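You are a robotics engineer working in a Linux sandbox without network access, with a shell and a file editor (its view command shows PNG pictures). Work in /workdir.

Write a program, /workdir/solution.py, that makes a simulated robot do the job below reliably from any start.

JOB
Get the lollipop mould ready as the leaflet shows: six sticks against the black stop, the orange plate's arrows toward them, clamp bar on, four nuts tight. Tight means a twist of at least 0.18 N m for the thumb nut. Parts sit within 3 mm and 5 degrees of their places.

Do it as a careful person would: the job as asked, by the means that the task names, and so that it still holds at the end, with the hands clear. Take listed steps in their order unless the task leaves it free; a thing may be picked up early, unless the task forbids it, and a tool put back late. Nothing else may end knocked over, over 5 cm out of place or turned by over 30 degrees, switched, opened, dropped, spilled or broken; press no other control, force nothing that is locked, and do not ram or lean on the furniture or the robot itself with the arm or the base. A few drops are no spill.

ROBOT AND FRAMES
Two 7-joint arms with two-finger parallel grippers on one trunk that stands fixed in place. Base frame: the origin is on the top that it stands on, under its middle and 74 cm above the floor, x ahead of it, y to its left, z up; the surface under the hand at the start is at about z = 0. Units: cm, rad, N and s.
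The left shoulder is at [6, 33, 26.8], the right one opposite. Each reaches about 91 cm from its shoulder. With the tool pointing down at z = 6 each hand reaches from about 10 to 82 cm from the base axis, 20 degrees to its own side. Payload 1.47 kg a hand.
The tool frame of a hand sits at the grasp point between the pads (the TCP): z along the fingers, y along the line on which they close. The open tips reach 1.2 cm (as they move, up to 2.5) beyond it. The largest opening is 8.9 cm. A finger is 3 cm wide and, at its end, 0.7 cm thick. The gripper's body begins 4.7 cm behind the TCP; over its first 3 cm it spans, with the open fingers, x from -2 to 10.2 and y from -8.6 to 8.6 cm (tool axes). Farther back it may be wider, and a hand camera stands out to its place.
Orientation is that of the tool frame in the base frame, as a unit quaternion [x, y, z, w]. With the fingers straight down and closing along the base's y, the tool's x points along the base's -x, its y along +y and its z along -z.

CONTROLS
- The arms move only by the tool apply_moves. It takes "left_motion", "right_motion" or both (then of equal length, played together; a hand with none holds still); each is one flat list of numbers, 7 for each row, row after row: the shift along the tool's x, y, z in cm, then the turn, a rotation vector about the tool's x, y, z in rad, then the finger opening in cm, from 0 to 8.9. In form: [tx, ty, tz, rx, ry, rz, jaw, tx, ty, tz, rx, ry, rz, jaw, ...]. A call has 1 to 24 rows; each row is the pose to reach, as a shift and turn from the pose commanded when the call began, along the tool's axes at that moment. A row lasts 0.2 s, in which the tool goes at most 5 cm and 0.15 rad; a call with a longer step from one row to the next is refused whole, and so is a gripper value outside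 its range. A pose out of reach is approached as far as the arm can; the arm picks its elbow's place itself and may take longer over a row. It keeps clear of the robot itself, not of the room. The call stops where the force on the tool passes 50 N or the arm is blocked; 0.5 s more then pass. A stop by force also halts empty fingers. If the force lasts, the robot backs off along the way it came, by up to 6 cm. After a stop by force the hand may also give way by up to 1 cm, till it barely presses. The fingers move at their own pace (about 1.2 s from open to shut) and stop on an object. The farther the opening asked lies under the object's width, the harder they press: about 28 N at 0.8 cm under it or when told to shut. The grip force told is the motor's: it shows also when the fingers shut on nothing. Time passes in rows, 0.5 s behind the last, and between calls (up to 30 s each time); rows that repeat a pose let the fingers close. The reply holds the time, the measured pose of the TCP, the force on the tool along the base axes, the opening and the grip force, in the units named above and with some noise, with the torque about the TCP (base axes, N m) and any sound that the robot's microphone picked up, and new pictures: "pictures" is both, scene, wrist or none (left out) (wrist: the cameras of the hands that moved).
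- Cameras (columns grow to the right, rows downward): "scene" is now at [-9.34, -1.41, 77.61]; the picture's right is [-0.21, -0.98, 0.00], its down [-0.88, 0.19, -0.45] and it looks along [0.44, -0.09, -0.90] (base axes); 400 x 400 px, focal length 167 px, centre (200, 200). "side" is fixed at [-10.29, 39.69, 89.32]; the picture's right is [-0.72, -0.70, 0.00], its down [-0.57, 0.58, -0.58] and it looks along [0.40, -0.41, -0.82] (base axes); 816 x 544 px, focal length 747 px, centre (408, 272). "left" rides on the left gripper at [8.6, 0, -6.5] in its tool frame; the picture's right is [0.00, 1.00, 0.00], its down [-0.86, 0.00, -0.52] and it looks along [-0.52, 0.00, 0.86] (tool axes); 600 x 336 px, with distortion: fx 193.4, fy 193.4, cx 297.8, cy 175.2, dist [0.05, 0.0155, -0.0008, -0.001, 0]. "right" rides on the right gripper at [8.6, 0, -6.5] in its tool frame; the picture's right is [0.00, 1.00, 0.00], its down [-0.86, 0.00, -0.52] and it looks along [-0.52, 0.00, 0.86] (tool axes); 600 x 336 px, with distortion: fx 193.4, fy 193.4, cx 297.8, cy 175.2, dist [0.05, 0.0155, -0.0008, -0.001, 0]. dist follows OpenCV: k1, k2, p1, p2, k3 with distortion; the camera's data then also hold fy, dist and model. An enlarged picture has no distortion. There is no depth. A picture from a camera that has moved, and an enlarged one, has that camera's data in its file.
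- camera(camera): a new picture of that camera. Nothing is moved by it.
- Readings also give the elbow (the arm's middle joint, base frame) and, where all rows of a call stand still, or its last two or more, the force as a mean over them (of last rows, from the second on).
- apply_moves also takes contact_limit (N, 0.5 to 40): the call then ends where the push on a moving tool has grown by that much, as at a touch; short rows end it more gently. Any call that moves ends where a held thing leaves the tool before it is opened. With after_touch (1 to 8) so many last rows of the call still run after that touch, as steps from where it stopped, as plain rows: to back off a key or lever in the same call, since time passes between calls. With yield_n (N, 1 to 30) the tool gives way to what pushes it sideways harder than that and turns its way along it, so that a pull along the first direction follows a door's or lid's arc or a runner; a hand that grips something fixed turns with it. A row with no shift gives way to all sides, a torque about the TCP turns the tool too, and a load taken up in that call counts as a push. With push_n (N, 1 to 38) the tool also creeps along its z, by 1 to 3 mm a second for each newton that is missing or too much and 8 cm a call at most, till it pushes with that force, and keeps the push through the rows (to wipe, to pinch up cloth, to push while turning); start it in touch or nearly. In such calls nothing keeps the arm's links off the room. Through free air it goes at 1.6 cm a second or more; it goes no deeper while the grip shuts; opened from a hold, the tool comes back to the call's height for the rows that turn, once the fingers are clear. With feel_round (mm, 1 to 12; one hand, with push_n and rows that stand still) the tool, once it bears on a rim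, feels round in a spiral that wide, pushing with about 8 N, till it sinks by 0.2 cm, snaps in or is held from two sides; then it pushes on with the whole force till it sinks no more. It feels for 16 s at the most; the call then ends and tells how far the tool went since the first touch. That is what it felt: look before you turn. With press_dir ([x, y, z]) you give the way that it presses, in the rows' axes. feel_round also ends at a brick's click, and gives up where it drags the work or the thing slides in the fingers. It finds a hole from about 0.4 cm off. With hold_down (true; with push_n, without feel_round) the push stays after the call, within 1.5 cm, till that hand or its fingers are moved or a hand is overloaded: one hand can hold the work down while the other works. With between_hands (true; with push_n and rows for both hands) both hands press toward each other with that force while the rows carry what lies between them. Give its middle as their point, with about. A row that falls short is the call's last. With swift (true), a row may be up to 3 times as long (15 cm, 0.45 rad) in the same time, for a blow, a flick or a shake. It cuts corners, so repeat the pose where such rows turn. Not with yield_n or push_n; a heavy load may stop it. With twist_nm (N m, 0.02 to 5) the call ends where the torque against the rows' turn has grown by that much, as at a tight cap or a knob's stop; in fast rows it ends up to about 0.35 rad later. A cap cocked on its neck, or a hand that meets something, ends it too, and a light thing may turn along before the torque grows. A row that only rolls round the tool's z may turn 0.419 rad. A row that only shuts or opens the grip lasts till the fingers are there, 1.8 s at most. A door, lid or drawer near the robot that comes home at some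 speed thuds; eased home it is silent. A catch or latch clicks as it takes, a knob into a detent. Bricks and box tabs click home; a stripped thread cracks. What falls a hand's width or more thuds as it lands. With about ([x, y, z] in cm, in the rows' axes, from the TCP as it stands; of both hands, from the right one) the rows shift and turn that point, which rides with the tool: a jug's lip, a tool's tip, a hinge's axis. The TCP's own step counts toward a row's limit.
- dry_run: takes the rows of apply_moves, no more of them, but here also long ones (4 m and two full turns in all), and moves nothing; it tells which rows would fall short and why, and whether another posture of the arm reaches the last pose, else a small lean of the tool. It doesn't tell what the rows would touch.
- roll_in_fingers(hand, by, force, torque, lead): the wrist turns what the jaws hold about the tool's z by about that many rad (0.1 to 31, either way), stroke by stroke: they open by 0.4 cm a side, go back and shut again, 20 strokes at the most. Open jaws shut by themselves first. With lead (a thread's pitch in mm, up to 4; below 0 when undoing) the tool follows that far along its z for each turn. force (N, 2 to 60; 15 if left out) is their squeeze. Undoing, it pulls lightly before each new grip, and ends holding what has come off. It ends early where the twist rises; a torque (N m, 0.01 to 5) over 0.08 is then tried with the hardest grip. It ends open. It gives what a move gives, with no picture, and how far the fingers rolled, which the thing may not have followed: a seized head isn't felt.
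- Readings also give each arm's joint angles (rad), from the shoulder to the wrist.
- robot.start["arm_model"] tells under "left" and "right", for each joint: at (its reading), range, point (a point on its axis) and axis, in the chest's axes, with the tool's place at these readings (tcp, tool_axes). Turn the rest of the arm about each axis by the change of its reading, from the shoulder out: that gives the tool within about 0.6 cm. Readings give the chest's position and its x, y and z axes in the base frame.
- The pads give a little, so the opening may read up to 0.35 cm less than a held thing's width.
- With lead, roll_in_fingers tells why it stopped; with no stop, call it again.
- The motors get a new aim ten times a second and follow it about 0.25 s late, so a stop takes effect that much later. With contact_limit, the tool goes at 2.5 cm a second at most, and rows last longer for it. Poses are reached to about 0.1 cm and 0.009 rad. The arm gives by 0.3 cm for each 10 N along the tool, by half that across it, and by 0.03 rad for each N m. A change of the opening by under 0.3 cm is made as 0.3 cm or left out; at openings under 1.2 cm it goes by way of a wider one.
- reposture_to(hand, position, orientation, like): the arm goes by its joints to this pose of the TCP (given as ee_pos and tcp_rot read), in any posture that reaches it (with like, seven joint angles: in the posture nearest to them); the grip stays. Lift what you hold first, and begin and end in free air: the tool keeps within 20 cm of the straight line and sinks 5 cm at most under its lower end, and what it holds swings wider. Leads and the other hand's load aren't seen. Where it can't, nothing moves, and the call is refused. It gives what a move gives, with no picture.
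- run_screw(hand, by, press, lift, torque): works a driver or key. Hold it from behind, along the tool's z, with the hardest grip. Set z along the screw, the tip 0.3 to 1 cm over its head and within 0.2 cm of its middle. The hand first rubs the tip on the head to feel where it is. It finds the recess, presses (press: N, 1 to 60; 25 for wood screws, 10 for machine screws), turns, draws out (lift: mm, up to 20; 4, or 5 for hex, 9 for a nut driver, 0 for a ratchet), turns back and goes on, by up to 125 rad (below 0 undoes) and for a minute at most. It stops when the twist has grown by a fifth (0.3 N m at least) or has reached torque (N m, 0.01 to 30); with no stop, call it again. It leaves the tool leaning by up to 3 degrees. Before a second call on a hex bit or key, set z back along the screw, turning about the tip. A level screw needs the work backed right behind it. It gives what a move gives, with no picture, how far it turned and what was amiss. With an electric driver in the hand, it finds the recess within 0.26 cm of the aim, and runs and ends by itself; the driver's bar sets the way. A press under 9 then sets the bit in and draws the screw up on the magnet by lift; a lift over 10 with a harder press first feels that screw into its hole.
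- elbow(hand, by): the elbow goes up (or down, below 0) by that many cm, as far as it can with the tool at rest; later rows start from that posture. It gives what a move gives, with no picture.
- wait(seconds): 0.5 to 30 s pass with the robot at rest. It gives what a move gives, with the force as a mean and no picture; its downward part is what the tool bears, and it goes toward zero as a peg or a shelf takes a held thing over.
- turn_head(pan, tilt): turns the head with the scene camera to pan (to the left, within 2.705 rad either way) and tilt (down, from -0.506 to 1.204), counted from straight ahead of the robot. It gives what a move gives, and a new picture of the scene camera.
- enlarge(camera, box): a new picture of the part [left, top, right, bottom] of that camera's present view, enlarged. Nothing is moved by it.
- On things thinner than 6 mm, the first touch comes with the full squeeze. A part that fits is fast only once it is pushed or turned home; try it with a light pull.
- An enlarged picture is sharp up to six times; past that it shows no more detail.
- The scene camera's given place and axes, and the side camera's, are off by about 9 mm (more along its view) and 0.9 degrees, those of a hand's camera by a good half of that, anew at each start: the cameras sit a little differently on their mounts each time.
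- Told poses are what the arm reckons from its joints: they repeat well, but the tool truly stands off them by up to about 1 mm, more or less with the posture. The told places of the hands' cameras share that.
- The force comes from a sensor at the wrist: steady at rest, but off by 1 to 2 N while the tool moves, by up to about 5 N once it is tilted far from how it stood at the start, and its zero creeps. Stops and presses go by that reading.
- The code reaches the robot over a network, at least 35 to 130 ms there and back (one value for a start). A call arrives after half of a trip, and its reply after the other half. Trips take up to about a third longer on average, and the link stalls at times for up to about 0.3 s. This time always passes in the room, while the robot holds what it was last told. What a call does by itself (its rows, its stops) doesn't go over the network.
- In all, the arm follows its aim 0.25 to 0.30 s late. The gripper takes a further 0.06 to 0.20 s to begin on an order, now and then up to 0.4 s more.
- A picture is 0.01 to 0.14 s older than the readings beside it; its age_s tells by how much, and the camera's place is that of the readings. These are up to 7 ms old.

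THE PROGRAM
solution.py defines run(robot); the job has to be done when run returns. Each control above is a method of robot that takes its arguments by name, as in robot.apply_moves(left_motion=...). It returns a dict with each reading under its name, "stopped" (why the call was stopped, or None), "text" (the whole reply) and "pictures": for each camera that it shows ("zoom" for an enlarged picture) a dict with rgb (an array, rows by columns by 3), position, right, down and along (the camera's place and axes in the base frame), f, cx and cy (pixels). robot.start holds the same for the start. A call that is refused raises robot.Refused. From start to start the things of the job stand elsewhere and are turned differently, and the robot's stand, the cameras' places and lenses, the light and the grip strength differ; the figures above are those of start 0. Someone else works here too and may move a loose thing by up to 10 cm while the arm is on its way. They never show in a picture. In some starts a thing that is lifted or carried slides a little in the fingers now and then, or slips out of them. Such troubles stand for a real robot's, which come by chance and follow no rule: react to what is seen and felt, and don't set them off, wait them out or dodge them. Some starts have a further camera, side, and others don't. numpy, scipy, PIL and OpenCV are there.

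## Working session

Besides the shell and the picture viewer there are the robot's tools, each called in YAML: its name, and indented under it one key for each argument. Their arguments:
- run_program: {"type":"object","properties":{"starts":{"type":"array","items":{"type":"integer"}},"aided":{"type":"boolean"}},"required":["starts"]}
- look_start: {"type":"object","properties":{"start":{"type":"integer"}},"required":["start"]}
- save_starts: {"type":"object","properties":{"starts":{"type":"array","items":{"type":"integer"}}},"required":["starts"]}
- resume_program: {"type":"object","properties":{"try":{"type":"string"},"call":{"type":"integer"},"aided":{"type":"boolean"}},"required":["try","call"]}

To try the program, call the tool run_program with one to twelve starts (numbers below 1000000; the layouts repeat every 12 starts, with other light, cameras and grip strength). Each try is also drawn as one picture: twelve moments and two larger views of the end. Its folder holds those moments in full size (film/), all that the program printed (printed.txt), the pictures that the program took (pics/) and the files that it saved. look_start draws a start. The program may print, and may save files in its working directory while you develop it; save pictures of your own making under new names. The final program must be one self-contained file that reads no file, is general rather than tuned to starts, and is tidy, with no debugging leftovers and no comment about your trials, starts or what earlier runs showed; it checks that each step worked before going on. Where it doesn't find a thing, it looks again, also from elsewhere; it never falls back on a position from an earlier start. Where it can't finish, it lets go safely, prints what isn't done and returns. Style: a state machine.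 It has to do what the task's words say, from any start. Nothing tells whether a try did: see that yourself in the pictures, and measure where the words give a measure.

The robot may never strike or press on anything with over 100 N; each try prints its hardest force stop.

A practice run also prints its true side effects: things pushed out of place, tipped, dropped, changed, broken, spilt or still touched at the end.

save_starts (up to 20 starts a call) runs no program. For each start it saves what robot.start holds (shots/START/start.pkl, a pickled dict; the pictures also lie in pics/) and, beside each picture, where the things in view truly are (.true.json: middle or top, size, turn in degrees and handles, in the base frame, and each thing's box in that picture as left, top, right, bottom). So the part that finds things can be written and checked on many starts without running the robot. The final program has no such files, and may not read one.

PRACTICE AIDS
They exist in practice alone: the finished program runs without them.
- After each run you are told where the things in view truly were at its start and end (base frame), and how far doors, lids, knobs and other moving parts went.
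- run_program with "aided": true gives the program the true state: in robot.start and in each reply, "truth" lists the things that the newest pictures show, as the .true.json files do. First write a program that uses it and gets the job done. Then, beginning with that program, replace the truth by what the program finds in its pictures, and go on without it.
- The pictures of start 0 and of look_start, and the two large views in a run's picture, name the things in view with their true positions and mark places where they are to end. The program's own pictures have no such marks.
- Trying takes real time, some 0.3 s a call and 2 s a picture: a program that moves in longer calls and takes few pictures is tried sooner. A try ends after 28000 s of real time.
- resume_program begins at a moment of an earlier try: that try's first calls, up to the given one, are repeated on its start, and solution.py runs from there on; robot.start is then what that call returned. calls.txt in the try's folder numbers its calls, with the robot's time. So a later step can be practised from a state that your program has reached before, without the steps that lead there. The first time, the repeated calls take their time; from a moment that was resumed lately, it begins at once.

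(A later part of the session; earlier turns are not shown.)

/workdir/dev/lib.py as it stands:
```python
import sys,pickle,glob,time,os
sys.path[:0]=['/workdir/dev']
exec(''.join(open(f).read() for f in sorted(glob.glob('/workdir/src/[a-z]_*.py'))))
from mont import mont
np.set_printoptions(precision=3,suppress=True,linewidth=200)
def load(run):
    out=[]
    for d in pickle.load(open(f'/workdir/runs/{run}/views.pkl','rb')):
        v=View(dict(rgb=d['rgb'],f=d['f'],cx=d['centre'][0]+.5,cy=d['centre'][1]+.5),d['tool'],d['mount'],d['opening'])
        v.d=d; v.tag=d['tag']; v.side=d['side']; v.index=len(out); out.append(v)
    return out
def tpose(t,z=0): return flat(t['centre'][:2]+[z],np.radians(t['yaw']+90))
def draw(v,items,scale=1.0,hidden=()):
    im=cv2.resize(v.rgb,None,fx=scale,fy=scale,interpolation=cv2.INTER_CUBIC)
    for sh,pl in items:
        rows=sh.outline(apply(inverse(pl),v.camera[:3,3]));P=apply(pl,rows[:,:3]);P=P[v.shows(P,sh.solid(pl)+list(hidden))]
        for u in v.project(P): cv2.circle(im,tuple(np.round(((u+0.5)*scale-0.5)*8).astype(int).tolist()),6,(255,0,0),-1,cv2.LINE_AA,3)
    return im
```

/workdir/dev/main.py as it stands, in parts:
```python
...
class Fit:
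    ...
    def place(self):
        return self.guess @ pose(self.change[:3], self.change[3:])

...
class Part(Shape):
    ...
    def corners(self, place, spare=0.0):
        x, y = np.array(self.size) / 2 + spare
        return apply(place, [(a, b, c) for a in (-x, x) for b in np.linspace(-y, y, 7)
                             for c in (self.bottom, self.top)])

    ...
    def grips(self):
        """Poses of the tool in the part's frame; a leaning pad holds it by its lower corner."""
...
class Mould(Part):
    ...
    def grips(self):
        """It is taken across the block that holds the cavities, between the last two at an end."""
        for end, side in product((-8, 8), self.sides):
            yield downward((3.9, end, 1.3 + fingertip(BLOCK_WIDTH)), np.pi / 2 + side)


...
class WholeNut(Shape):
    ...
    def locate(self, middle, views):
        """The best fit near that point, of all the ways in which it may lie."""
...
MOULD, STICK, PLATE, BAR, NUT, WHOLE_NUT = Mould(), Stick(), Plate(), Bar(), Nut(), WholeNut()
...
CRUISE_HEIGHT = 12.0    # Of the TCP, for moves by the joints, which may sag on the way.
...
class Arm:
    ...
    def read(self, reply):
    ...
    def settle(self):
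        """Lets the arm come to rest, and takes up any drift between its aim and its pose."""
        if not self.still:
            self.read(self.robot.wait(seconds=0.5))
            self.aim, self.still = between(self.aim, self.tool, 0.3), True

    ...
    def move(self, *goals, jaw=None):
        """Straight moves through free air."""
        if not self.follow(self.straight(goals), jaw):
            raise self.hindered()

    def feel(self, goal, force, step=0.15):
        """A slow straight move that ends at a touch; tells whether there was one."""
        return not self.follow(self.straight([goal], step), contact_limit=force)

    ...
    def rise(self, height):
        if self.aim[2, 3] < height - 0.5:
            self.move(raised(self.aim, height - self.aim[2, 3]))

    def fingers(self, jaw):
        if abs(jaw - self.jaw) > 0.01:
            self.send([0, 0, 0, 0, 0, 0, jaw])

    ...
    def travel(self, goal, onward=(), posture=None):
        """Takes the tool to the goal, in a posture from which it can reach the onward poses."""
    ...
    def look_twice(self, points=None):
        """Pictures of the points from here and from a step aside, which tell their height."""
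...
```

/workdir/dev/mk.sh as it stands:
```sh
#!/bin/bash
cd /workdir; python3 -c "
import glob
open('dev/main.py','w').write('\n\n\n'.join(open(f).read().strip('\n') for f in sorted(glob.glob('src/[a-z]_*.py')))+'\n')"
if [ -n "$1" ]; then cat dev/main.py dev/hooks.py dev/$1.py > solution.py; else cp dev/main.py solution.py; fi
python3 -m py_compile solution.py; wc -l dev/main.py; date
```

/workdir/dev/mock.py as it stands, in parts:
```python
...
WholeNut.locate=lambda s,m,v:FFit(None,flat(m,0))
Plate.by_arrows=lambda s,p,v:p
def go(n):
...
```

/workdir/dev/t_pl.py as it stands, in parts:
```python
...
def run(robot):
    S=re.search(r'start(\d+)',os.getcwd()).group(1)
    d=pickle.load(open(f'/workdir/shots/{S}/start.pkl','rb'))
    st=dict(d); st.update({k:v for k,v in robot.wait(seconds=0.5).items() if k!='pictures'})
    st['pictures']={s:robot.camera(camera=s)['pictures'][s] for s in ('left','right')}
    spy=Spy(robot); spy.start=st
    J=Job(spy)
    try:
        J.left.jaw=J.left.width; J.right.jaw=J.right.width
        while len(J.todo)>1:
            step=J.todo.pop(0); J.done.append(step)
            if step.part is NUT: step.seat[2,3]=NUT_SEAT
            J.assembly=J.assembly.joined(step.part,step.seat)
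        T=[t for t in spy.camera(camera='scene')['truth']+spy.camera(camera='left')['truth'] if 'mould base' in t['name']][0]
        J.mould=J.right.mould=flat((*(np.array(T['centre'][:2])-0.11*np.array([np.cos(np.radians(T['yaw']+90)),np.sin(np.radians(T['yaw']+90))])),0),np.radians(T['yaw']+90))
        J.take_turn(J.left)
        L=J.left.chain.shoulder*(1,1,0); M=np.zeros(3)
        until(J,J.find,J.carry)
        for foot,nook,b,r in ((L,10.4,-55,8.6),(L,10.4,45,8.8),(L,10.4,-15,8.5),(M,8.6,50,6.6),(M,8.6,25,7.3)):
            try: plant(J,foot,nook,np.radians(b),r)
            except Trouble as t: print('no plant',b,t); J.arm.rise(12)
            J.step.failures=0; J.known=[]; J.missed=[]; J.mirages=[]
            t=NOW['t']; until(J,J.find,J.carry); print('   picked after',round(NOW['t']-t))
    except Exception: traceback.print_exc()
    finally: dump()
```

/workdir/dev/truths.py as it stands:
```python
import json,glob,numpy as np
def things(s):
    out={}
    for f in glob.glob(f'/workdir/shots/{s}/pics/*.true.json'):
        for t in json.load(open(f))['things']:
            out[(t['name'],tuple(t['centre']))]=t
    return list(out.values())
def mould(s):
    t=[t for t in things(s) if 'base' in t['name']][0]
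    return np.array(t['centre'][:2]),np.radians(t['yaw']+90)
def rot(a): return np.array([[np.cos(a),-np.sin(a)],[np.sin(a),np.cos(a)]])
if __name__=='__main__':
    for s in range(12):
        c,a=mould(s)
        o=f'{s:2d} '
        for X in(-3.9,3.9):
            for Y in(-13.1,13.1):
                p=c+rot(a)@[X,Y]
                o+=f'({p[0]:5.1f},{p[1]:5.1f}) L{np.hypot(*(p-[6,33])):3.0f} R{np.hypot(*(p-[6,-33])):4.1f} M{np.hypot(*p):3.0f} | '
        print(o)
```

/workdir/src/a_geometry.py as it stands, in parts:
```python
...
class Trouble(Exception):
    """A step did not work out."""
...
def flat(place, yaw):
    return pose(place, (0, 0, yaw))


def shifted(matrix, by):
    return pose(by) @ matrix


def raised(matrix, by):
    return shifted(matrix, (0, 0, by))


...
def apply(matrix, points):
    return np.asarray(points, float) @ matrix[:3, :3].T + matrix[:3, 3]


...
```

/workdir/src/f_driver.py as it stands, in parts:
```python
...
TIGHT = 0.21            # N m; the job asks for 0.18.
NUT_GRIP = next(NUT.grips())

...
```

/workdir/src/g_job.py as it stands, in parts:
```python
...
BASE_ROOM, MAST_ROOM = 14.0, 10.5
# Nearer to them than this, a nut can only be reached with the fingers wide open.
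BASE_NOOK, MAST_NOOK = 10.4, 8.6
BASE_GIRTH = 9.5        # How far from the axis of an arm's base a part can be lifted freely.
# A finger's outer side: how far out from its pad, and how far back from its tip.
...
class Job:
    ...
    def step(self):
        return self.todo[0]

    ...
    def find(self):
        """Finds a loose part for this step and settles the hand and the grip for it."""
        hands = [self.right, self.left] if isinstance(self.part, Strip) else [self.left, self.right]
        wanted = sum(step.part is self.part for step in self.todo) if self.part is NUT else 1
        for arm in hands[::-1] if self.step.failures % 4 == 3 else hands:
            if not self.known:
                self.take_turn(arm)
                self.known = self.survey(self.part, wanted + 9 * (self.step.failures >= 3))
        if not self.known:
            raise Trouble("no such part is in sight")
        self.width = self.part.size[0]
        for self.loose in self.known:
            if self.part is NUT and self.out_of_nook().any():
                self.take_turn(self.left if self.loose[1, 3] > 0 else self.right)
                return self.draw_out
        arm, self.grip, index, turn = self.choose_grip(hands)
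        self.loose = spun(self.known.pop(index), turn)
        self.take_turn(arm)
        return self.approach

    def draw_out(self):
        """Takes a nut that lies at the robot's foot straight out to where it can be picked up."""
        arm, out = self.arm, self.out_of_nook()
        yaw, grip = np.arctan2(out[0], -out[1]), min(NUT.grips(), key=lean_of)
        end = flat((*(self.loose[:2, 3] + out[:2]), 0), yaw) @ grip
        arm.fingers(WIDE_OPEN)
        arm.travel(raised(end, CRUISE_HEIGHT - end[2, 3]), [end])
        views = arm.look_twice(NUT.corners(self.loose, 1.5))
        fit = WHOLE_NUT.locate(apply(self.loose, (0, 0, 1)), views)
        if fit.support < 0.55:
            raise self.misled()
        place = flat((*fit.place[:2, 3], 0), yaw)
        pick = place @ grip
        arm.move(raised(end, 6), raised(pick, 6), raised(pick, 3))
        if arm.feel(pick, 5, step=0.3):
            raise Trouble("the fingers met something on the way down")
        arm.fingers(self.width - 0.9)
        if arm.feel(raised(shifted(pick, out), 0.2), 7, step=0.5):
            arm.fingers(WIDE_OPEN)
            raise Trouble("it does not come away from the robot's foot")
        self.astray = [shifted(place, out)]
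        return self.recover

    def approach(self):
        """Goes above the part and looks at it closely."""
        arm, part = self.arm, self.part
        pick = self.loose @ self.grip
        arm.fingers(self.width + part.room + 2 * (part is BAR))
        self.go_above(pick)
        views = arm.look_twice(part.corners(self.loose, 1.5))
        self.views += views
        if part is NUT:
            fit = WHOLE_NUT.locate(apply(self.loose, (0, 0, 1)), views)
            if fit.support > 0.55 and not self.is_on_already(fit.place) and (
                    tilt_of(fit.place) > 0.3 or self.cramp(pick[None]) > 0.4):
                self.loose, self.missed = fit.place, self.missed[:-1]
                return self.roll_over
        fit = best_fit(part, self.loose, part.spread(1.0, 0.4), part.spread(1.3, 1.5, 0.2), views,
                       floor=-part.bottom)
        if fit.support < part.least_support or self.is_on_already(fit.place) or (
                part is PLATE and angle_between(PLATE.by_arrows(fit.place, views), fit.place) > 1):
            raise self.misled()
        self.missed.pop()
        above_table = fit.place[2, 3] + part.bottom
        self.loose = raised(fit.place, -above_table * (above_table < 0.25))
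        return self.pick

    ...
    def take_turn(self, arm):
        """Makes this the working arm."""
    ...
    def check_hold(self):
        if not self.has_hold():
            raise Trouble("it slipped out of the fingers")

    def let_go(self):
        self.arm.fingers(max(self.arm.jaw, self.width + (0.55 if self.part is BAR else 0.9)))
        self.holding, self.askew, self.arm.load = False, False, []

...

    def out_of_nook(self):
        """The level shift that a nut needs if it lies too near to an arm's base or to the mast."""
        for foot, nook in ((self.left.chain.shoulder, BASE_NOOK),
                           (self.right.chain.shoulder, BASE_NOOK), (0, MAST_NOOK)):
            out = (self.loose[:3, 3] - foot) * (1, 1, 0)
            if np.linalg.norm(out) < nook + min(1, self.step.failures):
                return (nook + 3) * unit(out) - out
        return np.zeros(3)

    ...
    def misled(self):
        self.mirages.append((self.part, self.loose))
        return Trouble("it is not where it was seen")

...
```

```bash
cd /workdir/dev && python3 - <<'E'
from truths import *
for s in range(12):
    N={tuple(t['centre'][:2]) for t in things(s) if 'thumb nut' in t['name']}
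    N=np.array(list(N))
    print(s,len(N),'mast',np.sort(np.hypot(*N.T)).round(1)[:2],'left',np.sort(np.hypot(*(N-(6,33)).T)).round(1),'right',np.hypot(*(N-(6,-33)).T).min().round(1))
E
```

```text
0 4 mast [21.6 22.5] left [21.1 24.5 26.7 45.6] right 42.7
1 4 mast [28.9 29.8] left [11.3 21.3 23.9 24. ] right 52.7
2 4 mast [22.3 31.3] left [16.7 19.7 20.2 25.3] right 49.8
3 4 mast [13.2 17.3] left [17.5 21.2 25.3 28.4] right 43.1
4 4 mast [19.6 24.7] left [14.3 21.9 23.5 49.8] right 39.9
5 4 mast [16.2 20. ] left [18.2 18.6 21.4 23.3] right 47.8
6 4 mast [18.6 22.6] left [11.4 17.9 23.1 27.8] right 45.4
7 4 mast [24.  25.1] left [15.1 19.6 23.2 28.3] right 45.6
8 4 mast [18.5 27.7] left [10.7 15.7 20.6 25.5] right 47.0
9 4 mast [23.7 26.9] left [15.5 20.5 23.8 29.4] right 47.3
10 4 mast [39.2 40.6] left [11.  15.8 20.2 26.8] right 63.7
11 4 mast [28.1 34.1] left [11.4 27.  31.8 35.1] right 50.1
```

```bash
cd /workdir && python3 - <<'E'
import re
def sub(path, old, new):
    s=open(path).read(); assert s.count(old)==1,(path,old,s.count(old)); open(path,'w').write(s.replace(old,new))
g='src/g_job.py'
sub(g,'''        for self.loose in self.known:
            if self.part is NUT and self.out_of_nook().any():
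                self.take_turn(self.left if self.loose[1, 3] > 0 else self.right)
                return self.draw_out
''','''        if self.part is NUT and any(self.out_of_nook(place).any() for place in self.known):
            return self.draw_out
''')
s=open(g).read()
a=s.index('    def draw_out(self):'); b=s.index('    def approach(self):')
s=s[:a]+'''    def draw_out(self):
        """Takes a nut that lies at the robot's foot straight out to where it can be picked up.

        The hand comes in level, as far as the robot's guard lets it, and holds it by its near side.
        """
        self.known.sort(key=lambda place: np.linalg.norm(self.out_of_nook(place)))
        self.loose = self.known.pop()
        self.take_turn(self.left if self.loose[1, 3] > 0 else self.right)
        arm, out = self.arm, self.out_of_nook(self.loose)
        grip = flat((0, 0, 0), np.arctan2(out[0], -out[1])) @ NUT_GRIPS[1]
        outside = shifted(grip, (*self.loose[:2, 3], 0) + out)
        arm.fingers(self.width + NUT.room)
        arm.travel(raised(outside, CRUISE_HEIGHT - outside[2, 3]), [outside])
        views = arm.look_twice(NUT.corners(self.loose, 1.5))
        fit = WHOLE_NUT.locate(apply(self.loose, (0, 0, 1)), views)
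        if fit.support < 0.55:
            raise self.misled()
        goal = fit.place[:3, 3] * (1, 1, 0) + out
        outside = shifted(grip, goal)
        arm.move(raised(outside, 6), raised(outside, 3))
        if arm.feel(outside, 5, step=0.3):
            raise Trouble("the fingers met something on the way down")
        arm.feel(shifted(outside, -out), 5, step=0.3)
        arm.settle()
        arm.fingers(self.width - 0.9)
        arm.feel(raised(shifted(arm.tool, out), 0.2), 7, step=0.5)
        self.check_hold()
        self.let_go()
        arm.rise(CRUISE_HEIGHT)
        self.known.append(flat(goal, 0))
        return self.find

'''+s[b:]
open(g,'w').write(s)
sub(g,'def out_of_nook(self):','def out_of_nook(self, place):')
sub(g,'out = (self.loose[:3, 3] - foot) * (1, 1, 0)','out = (place[:3, 3] - foot) * (1, 1, 0)')
sub(g,'''# Nearer to them than this, a nut can only be reached with the fingers wide open.
BASE_NOOK, MAST_NOOK = 10.4, 8.6
''','''BASE_NOOK, MAST_NOOK = 10.5, 9.0     # The same for a hand to come down on a loose nut.
''')
sub('src/f_driver.py','NUT_GRIP = next(NUT.grips())','NUT_GRIP, LEANING_NUT_GRIP, *_ = NUT.grips()')
sub(g,'NUT_GRIPS[1]','LEANING_NUT_GRIP')
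s=open('dev/t_pl.py').read()
s=s.replace("(L,10.4,-55,8.6),(L,10.4,45,8.8),(L,10.4,-15,8.5),(M,8.6,50,6.6),(M,8.6,25,7.3)","(L,10.4,-15,8.6),(L,10.4,-55,9.2),(L,10.4,45,8.8),(M,8.6,25,7.3),(M,8.6,15,6.5)")
open('dev/t_pl.py','w').write(s)
E
awk 'length>100{print FILENAME": "FNR}' src/*.py; grep -n "^def shifted" -A6 src/a_geometry.py; sed -n 1,20p src/g_job.py; dev/mk.sh t_pl
```

```text
32:def shifted(matrix, by):
33-    return pose(by) @ matrix
34-
35-
36-def raised(matrix, by):
37-    return shifted(matrix, (0, 0, by))
38-
# ----------------------------------------------------------------------------------------- job

# Places (x, y toward the hand's own side, yaw) from which a hand looks over the table.
STATIONS = [(30, 14, 0.3), (30, 42, 0.5), (24, -4, 0), (32, 24, 1.5), (30, -4, -1.4), (32, 50, 1.4)]
# Views of the mould (y on it, yaw, lean, distance) that tell where a camera sits on its hand.
CALIBRATION_VIEWS = [(0, 0, 0.3, 24), (-7, 0.9, 0, 20), (7, 1.8, 0, 20), (0, 2.8, 0.25, 20)]
# Circles on which a part that rests on its studs is moved round till its holes find them.
WIGGLES = (0.08, 0.15, 0.22, 0.3, 0.4, 0.15)
# How far a stud has to stand from an arm's base and from the mast for a hand to turn its nut.
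BASE_ROOM, MAST_ROOM = 14.0, 10.5
BASE_NOOK, MAST_NOOK = 10.5, 9.0     # The same for a hand to come down on a loose nut.
BASE_GIRTH = 9.5        # How far from the axis of an arm's base a part can be lifted freely.
# A finger's outer side: how far out from its pad, and how far back from its tip.
FINGER_PROFILE = [(0, 0), (0.35, 0), (0.7, 0), (1.1, 1.0), (2.0, 2.6), (3.0, 2.6)]
PLAY = 0.12             # How far a stick may stand off the stop before it is slid back.
TRIES = 10              # For each step.


class Step:
    """One part to put on: where it belongs on the mould, and where it is let go."""
1978 dev/main.py
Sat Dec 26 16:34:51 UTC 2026
```

resume_program:
  try: "058_start236"
  call: 1152
  aided: true

```text
start 236: the program ran to its end; ended at 2207 s after 356 calls; force stops 0; side effects: lp nut1 is still touched; picture: runs/068_start236/film.png
truly, at the start (base frame, cm): lollipop mould base middle [25.6, -6.0, 2.0], turned -100.0 degrees; lollipop stick middle [32.8, 32.1, 1.9], turned -85.0 degrees; lollipop stick middle [33.1, 28.5, 1.9], turned -85.0 degrees; lollipop stick middle [33.4, 24.9, 1.9], turned -85.0 degrees; lollipop stick middle [33.8, 21.3, 1.9], turned -85.0 degrees; lollipop stick middle [34.1, 17.7, 1.9], turned -85.0 degrees; lollipop stick middle [34.4, 14.1, 1.9], turned -85.0 degrees; mould top plate middle [34.1, -41.4, 1.9], turned -103.0 degrees; clamp bar middle [26.3, -39.5, 1.8], turned -103.0 degrees; thumb nut middle [12.7, 24.6, 0.8], turned -109.0 degrees; thumb nut middle [21.2, 29.1, 0.8], turned -104.0 degrees; thumb nut middle [12.7, 13.5, 0.8], turned -100.0 degrees; thumb nut middle [24.7, 15.7, 0.8], turned -99.0 degrees; mould leaflet middle [52.1, -2.5, 13.3], turned -92.0 degrees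; sprinkles tub middle [63.5, 47.0, 4.8], turned -90.0 degrees; cocoa butter tub middle [63.5, 28.5, 4.8], turned -90.0 degrees
truly, at the end (base frame, cm): lollipop mould base middle [25.5, -6.0, 2.0], turned -100.0 degrees; lollipop stick middle [26.2, 4.0, 2.0], turned -100.0 degrees; lollipop stick middle [24.8, -3.9, 2.0], turned -100.0 degrees; lollipop stick middle [25.5, 0.1, 2.0], turned -100.0 degrees; lollipop stick middle [22.7, -15.6, 2.0], turned -100.0 degrees; lollipop stick middle [23.4, -11.7, 2.0], turned -100.0 degrees; lollipop stick middle [24.1, -7.7, 2.0], turned -100.0 degrees; mould top plate middle [29.1, -6.6, 2.5], turned -100.0 degrees; clamp bar middle [21.4, -5.3, 2.6], turned -100.0 degrees; thumb nut middle [26.8, -19.5, 3.7], turned -114.0 degrees; thumb nut middle [11.6, 3.0, 6.6], turned 87.0 degrees; thumb nut middle [19.2, -18.2, 3.7], turned -132.0 degrees; thumb nut middle [31.4, 6.2, 3.7], turned -164.0 degrees; milk powder tub middle [63.5, -57.0, 4.8], turned -90.0 degrees; plate rest middle [30.2, -40.5, 0.7], turned -103.0 degrees; stick rest middle [33.6, 23.1, 1.1], turned -85.0 degrees
planted -15.0 8.6 [([14.4, 30.7, 0.8], 0, 8.7)]
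   picked after 58
planted -55.0 9.2 [([11.3, 25.4, 0.8], 0, 9.3)]
   picked after 66
planted 45.0 8.8 [([12.3, 39.2, 0.8], 0, 8.8)]
   picked after 71
planted 25.0 7.3 [([6.6, 3.2, 0.8], 0, 7.3)]
    approach it is not where it was seen
   picked after 94
planted 15.0 6.5 [([6.4, 1.7, 0.8], 0, 6.6)]
    approach it is not where it was seen
   picked after 102
```

```bash
cd /workdir && grep -c "robot's body" runs/068_start236/trace.txt; grep -E "stops so far|blocked" runs/068_start236/trace.txt | head -3 | cut -c1-300; awk '/== nut 4:/{p=($0~/draw_out/)} p' runs/068_start236/trace.txt | grep -E "==|lies|,[23]\.[0-9]*\] y" | cut -c1-135; grep -E "found" runs/068_start236/trace.txt | cut -c1-200
```

```text
0
== nut 4:draw_out t=1648 call=26
   # lies [6, 7] sup 0.85 [15.66 30.66  1.09] tilt 1 true [([15.6, 30.7, 0.8], 0)]
35 1664.0 apply L10 [19.6,29.8,3.14] y166.2 l-0.29 w3.76 g0.0 F[-1.5,-0.6,-0.1] T[0.09,-0.22,-0.05] q[1.0,-0.7,-1.0,3.1,-0.8,1.0,0.5] 
36 1667.9 apply L13 [15.99,30.59,3.04] y166.1 l-0.29 w3.76 g0.1 F[-1.5,-0.5,-0.1] T[0.08,-0.2,-0.04] q[1.0,-1.4,-1.4,3.2,-1.2,1.6,0.8] 
38 1670.3 apply L1 [15.99,30.62,3.04] y166.1 l-0.30 w2.61 g26.3 F[-1.6,-0.4,-0.1] T[0.06,-0.22,-0.04] q[1.0,-1.4,-1.4,3.2,-1.2,1.6,0.8]
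39 1672.5 apply L8 [19.65,29.76,3.21] y166.1 l-0.30 w2.61 g26.5 F[-1.5,-0.5,-0.4] T[0.08,-0.22,-0.04] q[1.2,-1.4,-1.4,3.0,-1.2,1.6,0.9]
40 1673.5 apply L1 [19.64,29.77,3.21] y166.1 l-0.29 w3.4 g0.1 F[-1.5,-0.5,0.0] T[0.08,-0.21,-0.04] q[1.2,-1.4,-1.4,3.0,-1.2,1.6,0.8] 
== nut 4:draw_out t=1723 call=76
   # lies [12, 13] sup 0.65 [14.33 30.69  0.99] tilt 1 true [([14.4, 30.7, 0.8], 0)]
85 1743.0 apply L10 [19.3,29.31,3.09] y163.9 l-0.30 w3.8 g0.1 F[-1.5,-0.4,-0.3] T[0.05,-0.21,-0.04] q[1.0,-0.7,-1.0,3.1,-0.7,1.0,0.5] 
86 1746.4 apply L17 [15.77,30.25,3.03] y164.0 l-0.30 w3.8 g0.0 F[-1.6,-0.5,-0.5] T[0.08,-0.2,-0.05] q[1.0,-1.4,-1.4,3.2,-1.2,1.6,0.8] 
88 1748.6 apply L1 [15.77,30.26,3.03] y163.9 l-0.30 w2.61 g24.2 F[-1.4,-0.5,0.0] T[0.08,-0.19,-0.05] q[1.0,-1.4,-1.4,3.2,-1.2,1.6,0.8] 
89 1751.2 apply L10 [20.51,28.99,3.24] y163.9 l-0.30 w2.61 g24.7 F[-1.4,-0.1,-0.9] T[0.02,-0.21,-0.03] q[1.3,-1.3,-1.4,3.0,-1.2,1.6,0.9
90 1752.4 apply L1 [20.51,28.99,3.24] y163.9 l-0.30 w3.4 g0.1 F[-1.5,-0.2,-0.4] T[0.03,-0.2,-0.03] q[1.3,-1.3,-1.4,3.0,-1.2,1.6,0.9] 
== nut 4:draw_out t=1807 call=128
   # lies [18, 19] sup 0.79 [11.15 25.44  0.96] tilt 1 true [([11.3, 25.4, 0.8], 0)]
137 1823.6 apply L11 [13.75,21.59,3.15] y123.7 l-0.30 w3.76 g0.0 F[-1.7,-0.4,-0.6] T[0.07,-0.24,-0.08] q[1.7,-0.8,-1.1,3.1,-0.8,1.1,0.5
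138 1828.2 apply L15 [11.43,24.91,3.12] y124.1 l-0.30 w3.76 g0.2 F[-1.7,-0.3,-0.6] T[0.06,-0.24,-0.07] q[1.7,-1.7,-1.5,3.2,-1.3,1.9,0.8
140 1830.6 apply L1 [11.45,24.92,3.12] y124.1 l-0.30 w2.61 g26.2 F[-1.7,-0.3,-0.6] T[0.06,-0.24,-0.07] q[1.7,-1.7,-1.5,3.2,-1.3,1.9,0.8
141 1833.2 apply L10 [13.97,21.16,3.28] y124.0 l-0.30 w2.61 g26.4 F[-1.6,-0.2,-1.3] T[0.04,-0.22,-0.07] q[2.0,-1.6,-1.5,3.0,-1.3,1.8,0.
142 1834.7 apply L1 [13.95,21.16,3.31] y124.0 l-0.30 w3.4 g0.0 F[-1.6,-0.1,-0.8] T[0.03,-0.22,-0.07] q[2.0,-1.6,-1.5,3.0,-1.3,1.8,0.9] 
== nut 4:draw_out t=1897 call=177
   # lies [24, 25] sup 0.60 [12.24 39.1   1.  ] tilt 4 true [([12.3, 39.2, 0.8], 0)]
186 1921.4 apply L11 [15.85,42.75,3.08] y-134.9 l-0.30 w3.8 g0.1 F[-1.0,-0.6,-0.9] T[0.05,-0.11,0.0] q[-0.1,-0.7,-1.0,3.1,-0.8,1.0,0.5]
187 1924.8 apply L17 [13.3,40.11,3.08] y-134.9 l-0.30 w3.8 g0.0 F[-1.0,-0.5,-1.1] T[0.03,-0.11,0.01] q[-0.0,-1.4,-1.4,3.2,-1.2,1.6,0.8]
189 1927.2 apply L1 [13.29,40.12,3.08] y-134.9 l-0.30 w2.51 g23.5 F[-1.1,-0.7,-0.8] T[0.03,-0.11,0.0] q[-0.0,-1.4,-1.4,3.2,-1.2,1.6,0.8
190 1929.8 apply L10 [16.67,43.6,3.27] y-134.9 l-0.30 w2.51 g23.2 F[-0.9,-0.5,-1.5] T[0.02,-0.11,0.0] q[0.3,-1.3,-1.4,3.0,-1.2,1.6,0.9]
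191 1930.8 apply L1 [16.67,43.59,3.27] y-134.9 l-0.30 w3.43 g0.1 F[-1.0,-0.5,-1.1] T[0.02,-0.11,0.0] q[0.3,-1.3,-1.4,3.0,-1.2,1.6,0.9] 
== nut 4:draw_out t=2030 call=250
   # lies [36, 37] sup 0.83 [6.58 3.11 1.01] tilt 0 true [([6.6, 3.2, 0.8], 0)]
259 2047.7 apply L11 [11.01,5.18,3.11] y-155.5 l-0.30 w3.8 g0.1 F[-1.4,-0.8,-1.1] T[0.08,-0.17,-0.01] q[1.5,-0.2,-0.2,2.9,0.7,0.4,1.1] 
260 2051.5 apply L16 [6.82,3.2,3.11] y-155.5 l-0.30 w3.8 g0.1 F[-1.4,-0.7,-1.0] T[0.07,-0.17,-0.01] q[1.6,-0.1,-0.1,2.9,0.8,0.4,1.2] 
262 2053.9 apply L1 [6.84,3.22,3.11] y-155.4 l-0.30 w2.61 g25.3 F[-1.4,-0.8,-0.9] T[0.08,-0.17,-0.02] q[1.6,-0.1,-0.1,2.9,0.8,0.4,1.2] 
263 2056.5 apply L10 [11.09,5.2,3.34] y-155.4 l-0.30 w2.61 g25.4 F[-1.4,-0.8,-1.4] T[0.08,-0.17,-0.02] q[1.5,-0.2,-0.2,2.9,0.7,0.4,1.1]
264 2057.5 apply L1 [11.09,5.18,3.34] y-155.4 l-0.30 w3.4 g0.0 F[-1.4,-0.8,-1.1] T[0.08,-0.17,-0.02] q[1.5,-0.2,-0.2,2.9,0.7,0.4,1.1] 
== nut 4:draw_out t=2155 call=324
   # lies [48, 49] sup 0.65 [6.45 1.74 1.12] tilt 1 true [([6.4, 1.7, 0.8], 0)]
333 2173.5 apply L10 [11.95,2.92,3.07] y-167.3 l-0.30 w3.8 g0.1 F[-1.6,-0.7,-1.3] T[0.07,-0.18,-0.02] q[1.4,-0.0,-0.1,2.8,0.6,0.5,0.9] 
334 2177.9 apply L19 [6.56,1.74,3.11] y-167.3 l-0.30 w3.8 g0.1 F[-1.4,-0.7,-1.1] T[0.07,-0.15,-0.02] q[1.5,-0.0,-0.0,2.8,0.7,0.5,1.0] 
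336 2180.4 apply L1 [6.58,1.73,3.11] y-167.3 l-0.30 w2.51 g23.4 F[-1.5,-0.6,-1.2] T[0.07,-0.16,-0.02] q[1.5,-0.0,-0.0,2.8,0.7,0.5,1.0] 
337 2183.2 apply L11 [11.82,2.92,3.29] y-167.3 l-0.30 w2.51 g23.4 F[-1.6,-0.3,-1.9] T[0.01,-0.17,0.0] q[1.4,-0.1,-0.1,2.8,0.6,0.5,0.9] 
338 2184.4 apply L1 [11.83,2.9,3.29] y-167.1 l-0.30 w3.43 g0.0 F[-1.7,-0.6,-1.3] T[0.05,-0.19,-0.01] q[1.4,-0.1,-0.1,2.8,0.6,0.5,0.9] 
   # found ['[15.51, 30.69, -0.1] y-90.0 p-0.000 r0.000']
   # found ['[14.27, 30.62, -0.04] y-90.0 p-0.000 r-0.000']
   # found ['[11.12, 25.35, -0.13] y-90.0 p0.000 r0.000']
   # found ['[12.13, 39.16, -0.12] y-90.0 p0.000 r0.000']
   # found ['[31.06, 2.95, 1.8] y-89.6 p0.245 r0.061']
   # found ['[6.67, 3.05, 0.13] y-90.0 p0.000 r0.000']
   # found ['[30.9, 3.64, 2.29] y-90.0 p0.261 r-0.003']
   # found ['[6.38, 1.45, -0.13] y-90.0 p-0.010 r0.090']
```

```bash
cd /workdir && python3 - <<'E'
def sub(path, old, new):
    s=open(path).read(); assert s.count(old)==1,(path,old,s.count(old)); open(path,'w').write(s.replace(old,new))
sub('src/g_job.py','nook + min(1, self.step.failures)','nook + (self.step.failures > 1)')
E
dev/mk.sh; nproc; cd dev; grep -n "measure_gaps" mock.py; (timeout 500 python3 stress.py 0 3 v 2>&1 | cut -c1-250 | tail -20)
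```

```text
1978 dev/main.py
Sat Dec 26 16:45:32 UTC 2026
2
Traceback (most recent call last):
  File "/workdir/dev/stress.py", line 35, in <module>
    with contextlib.redirect_stdout(out): go(seed%12)
                                          ~~^^^^^^^^^
  File "<string>", line 63, in go
  File "<string>", line 1261, in run
  File "<string>", line 1556, in check_sticks
  File "<string>", line 1943, in measure_gaps
AttributeError: 'FView' object has no attribute 'tone'
```

```bash
cd /workdir/dev && sed -i 's/^Plate.by_arrows=lambda s,p,v:p/Plate.by_arrows=lambda s,p,v:p\nJob.measure_gaps=lambda s:np.zeros(6)/' mock.py && export OMP_NUM_THREADS=1 OPENBLAS_NUM_THREADS=1 && (timeout 560 python3 stress.py 0 40 > o1.txt 2>&1 & timeout 560 python3 stress.py 40 80 > o2.txt 2>&1; wait); cat o1.txt o2.txt | cut -c1-220 | head -70
```

```text
SEED 53 [13.9  2.2] -84 [('stick', [26.0, 29.0], -90), ('nut', [14.0, 25.0], -120), ('nut', [9.0, 25.0], -95), ('stick', [35.0, 32.0], -102), ('bar', [13.0, -27.0], -63)]
   clamp bar: the right hand cannot get to [9.5 6.2 8.6]
   Not done: clamp bar, nut 1, nut 2, nut 3, nut 4
   5 sim 425 cpu 7 {'r': 53, 'a': 159, 'short': 0} sL sL sL sL sL sL0.3 oR cR0.7 cR0.7 cR0.7
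```

```bash
cd /workdir && dev/mk.sh && diff solution_v058.py solution.py; python3 -m pyflakes solution.py 2>/dev/null; grep -n -i -E "truth|start ?[0-9]|trial|debug|pickle|open\(" solution.py
```

```text
1978 dev/main.py
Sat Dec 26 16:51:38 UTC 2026
1103c1103
< NUT_GRIP = next(NUT.grips())
---
> NUT_GRIP, LEANING_NUT_GRIP, *_ = NUT.grips()
1212a1213
> BASE_NOOK, MAST_NOOK = 10.5, 9.0     # The same for a hand to come down on a loose nut.
1253a1255
>         self.mirages = []       # Kinds and poses of sightings that a close look did not bear out.
1349a1352,1353
>         if self.part is NUT and any(self.out_of_nook(place).any() for place in self.known):
>             return self.draw_out
1354a1359,1390
>     def draw_out(self):
>         """Takes a nut that lies at the robot's foot straight out to where it can be picked up.
> 
>         The hand comes in level, as far as the robot's guard lets it, and holds it by its near side.
>         """
>         self.known.sort(key=lambda place: np.linalg.norm(self.out_of_nook(place)))
>         self.loose = self.known.pop()
>         self.take_turn(self.left if self.loose[1, 3] > 0 else self.right)
>         arm, out = self.arm, self.out_of_nook(self.loose)
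>         grip = flat((0, 0, 0), np.arctan2(out[0], -out[1])) @ LEANING_NUT_GRIP
>         outside = shifted(grip, (*self.loose[:2, 3], 0) + out)
>         arm.fingers(self.width + NUT.room)
>         arm.travel(raised(outside, CRUISE_HEIGHT - outside[2, 3]), [outside])
>         views = arm.look_twice(NUT.corners(self.loose, 1.5))
>         fit = WHOLE_NUT.locate(apply(self.loose, (0, 0, 1)), views)
>         if fit.support < 0.55:
>             raise self.misled()
>         goal = fit.place[:3, 3] * (1, 1, 0) + out
>         outside = shifted(grip, goal)
>         arm.move(raised(outside, 6), raised(outside, 3))
>         if arm.feel(outside, 5, step=0.3):
>             raise Trouble("the fingers met something on the way down")
>         arm.feel(shifted(outside, -out), 5, step=0.3)
>         arm.settle()
>         arm.fingers(self.width - 0.9)
>         arm.feel(raised(shifted(arm.tool, out), 0.2), 7, step=0.5)
>         self.check_hold()
>         self.let_go()
>         arm.rise(CRUISE_HEIGHT)
>         self.known.append(flat(goal, 0))
>         return self.find
> 
1373c1409
<             raise Trouble("it is not where it was seen")
---
>             raise self.misled()
1676a1713,1721
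>     def out_of_nook(self, place):
>         """The level shift that a nut needs if it lies too near to an arm's base or to the mast."""
>         for foot, nook in ((self.left.chain.shoulder, BASE_NOOK),
>                            (self.right.chain.shoulder, BASE_NOOK), (0, MAST_NOOK)):
>             out = (place[:3, 3] - foot) * (1, 1, 0)
>             if np.linalg.norm(out) < nook + (self.step.failures > 1):
>                 return (nook + 3) * unit(out) - out
>         return np.zeros(3)
> 
1811c1856,1863
<         """Looks over the table, from one place after another, till enough loose parts are found."""
---
>         """Looks over the table, from one place after another, till enough loose parts are found.
> 
>         Sightings that have misled before count only while there are no better ones.
>         """
>         def doubt(place):
>             return sum(kind is part and np.hypot(*(place - other)[:2, 3]) < 1.5
>                        for kind, other in self.mirages)
> 
1821c1873
<             if len(found) >= wanted:
---
>             if sum(not doubt(place) for place in found) >= wanted:
1823c1875,1879
<         return found
---
>         return [place for place in found if doubt(place) == min(map(doubt, found))]
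> 
>     def misled(self):
>         self.mirages.append((self.part, self.loose))
>         return Trouble("it is not where it was seen")
```

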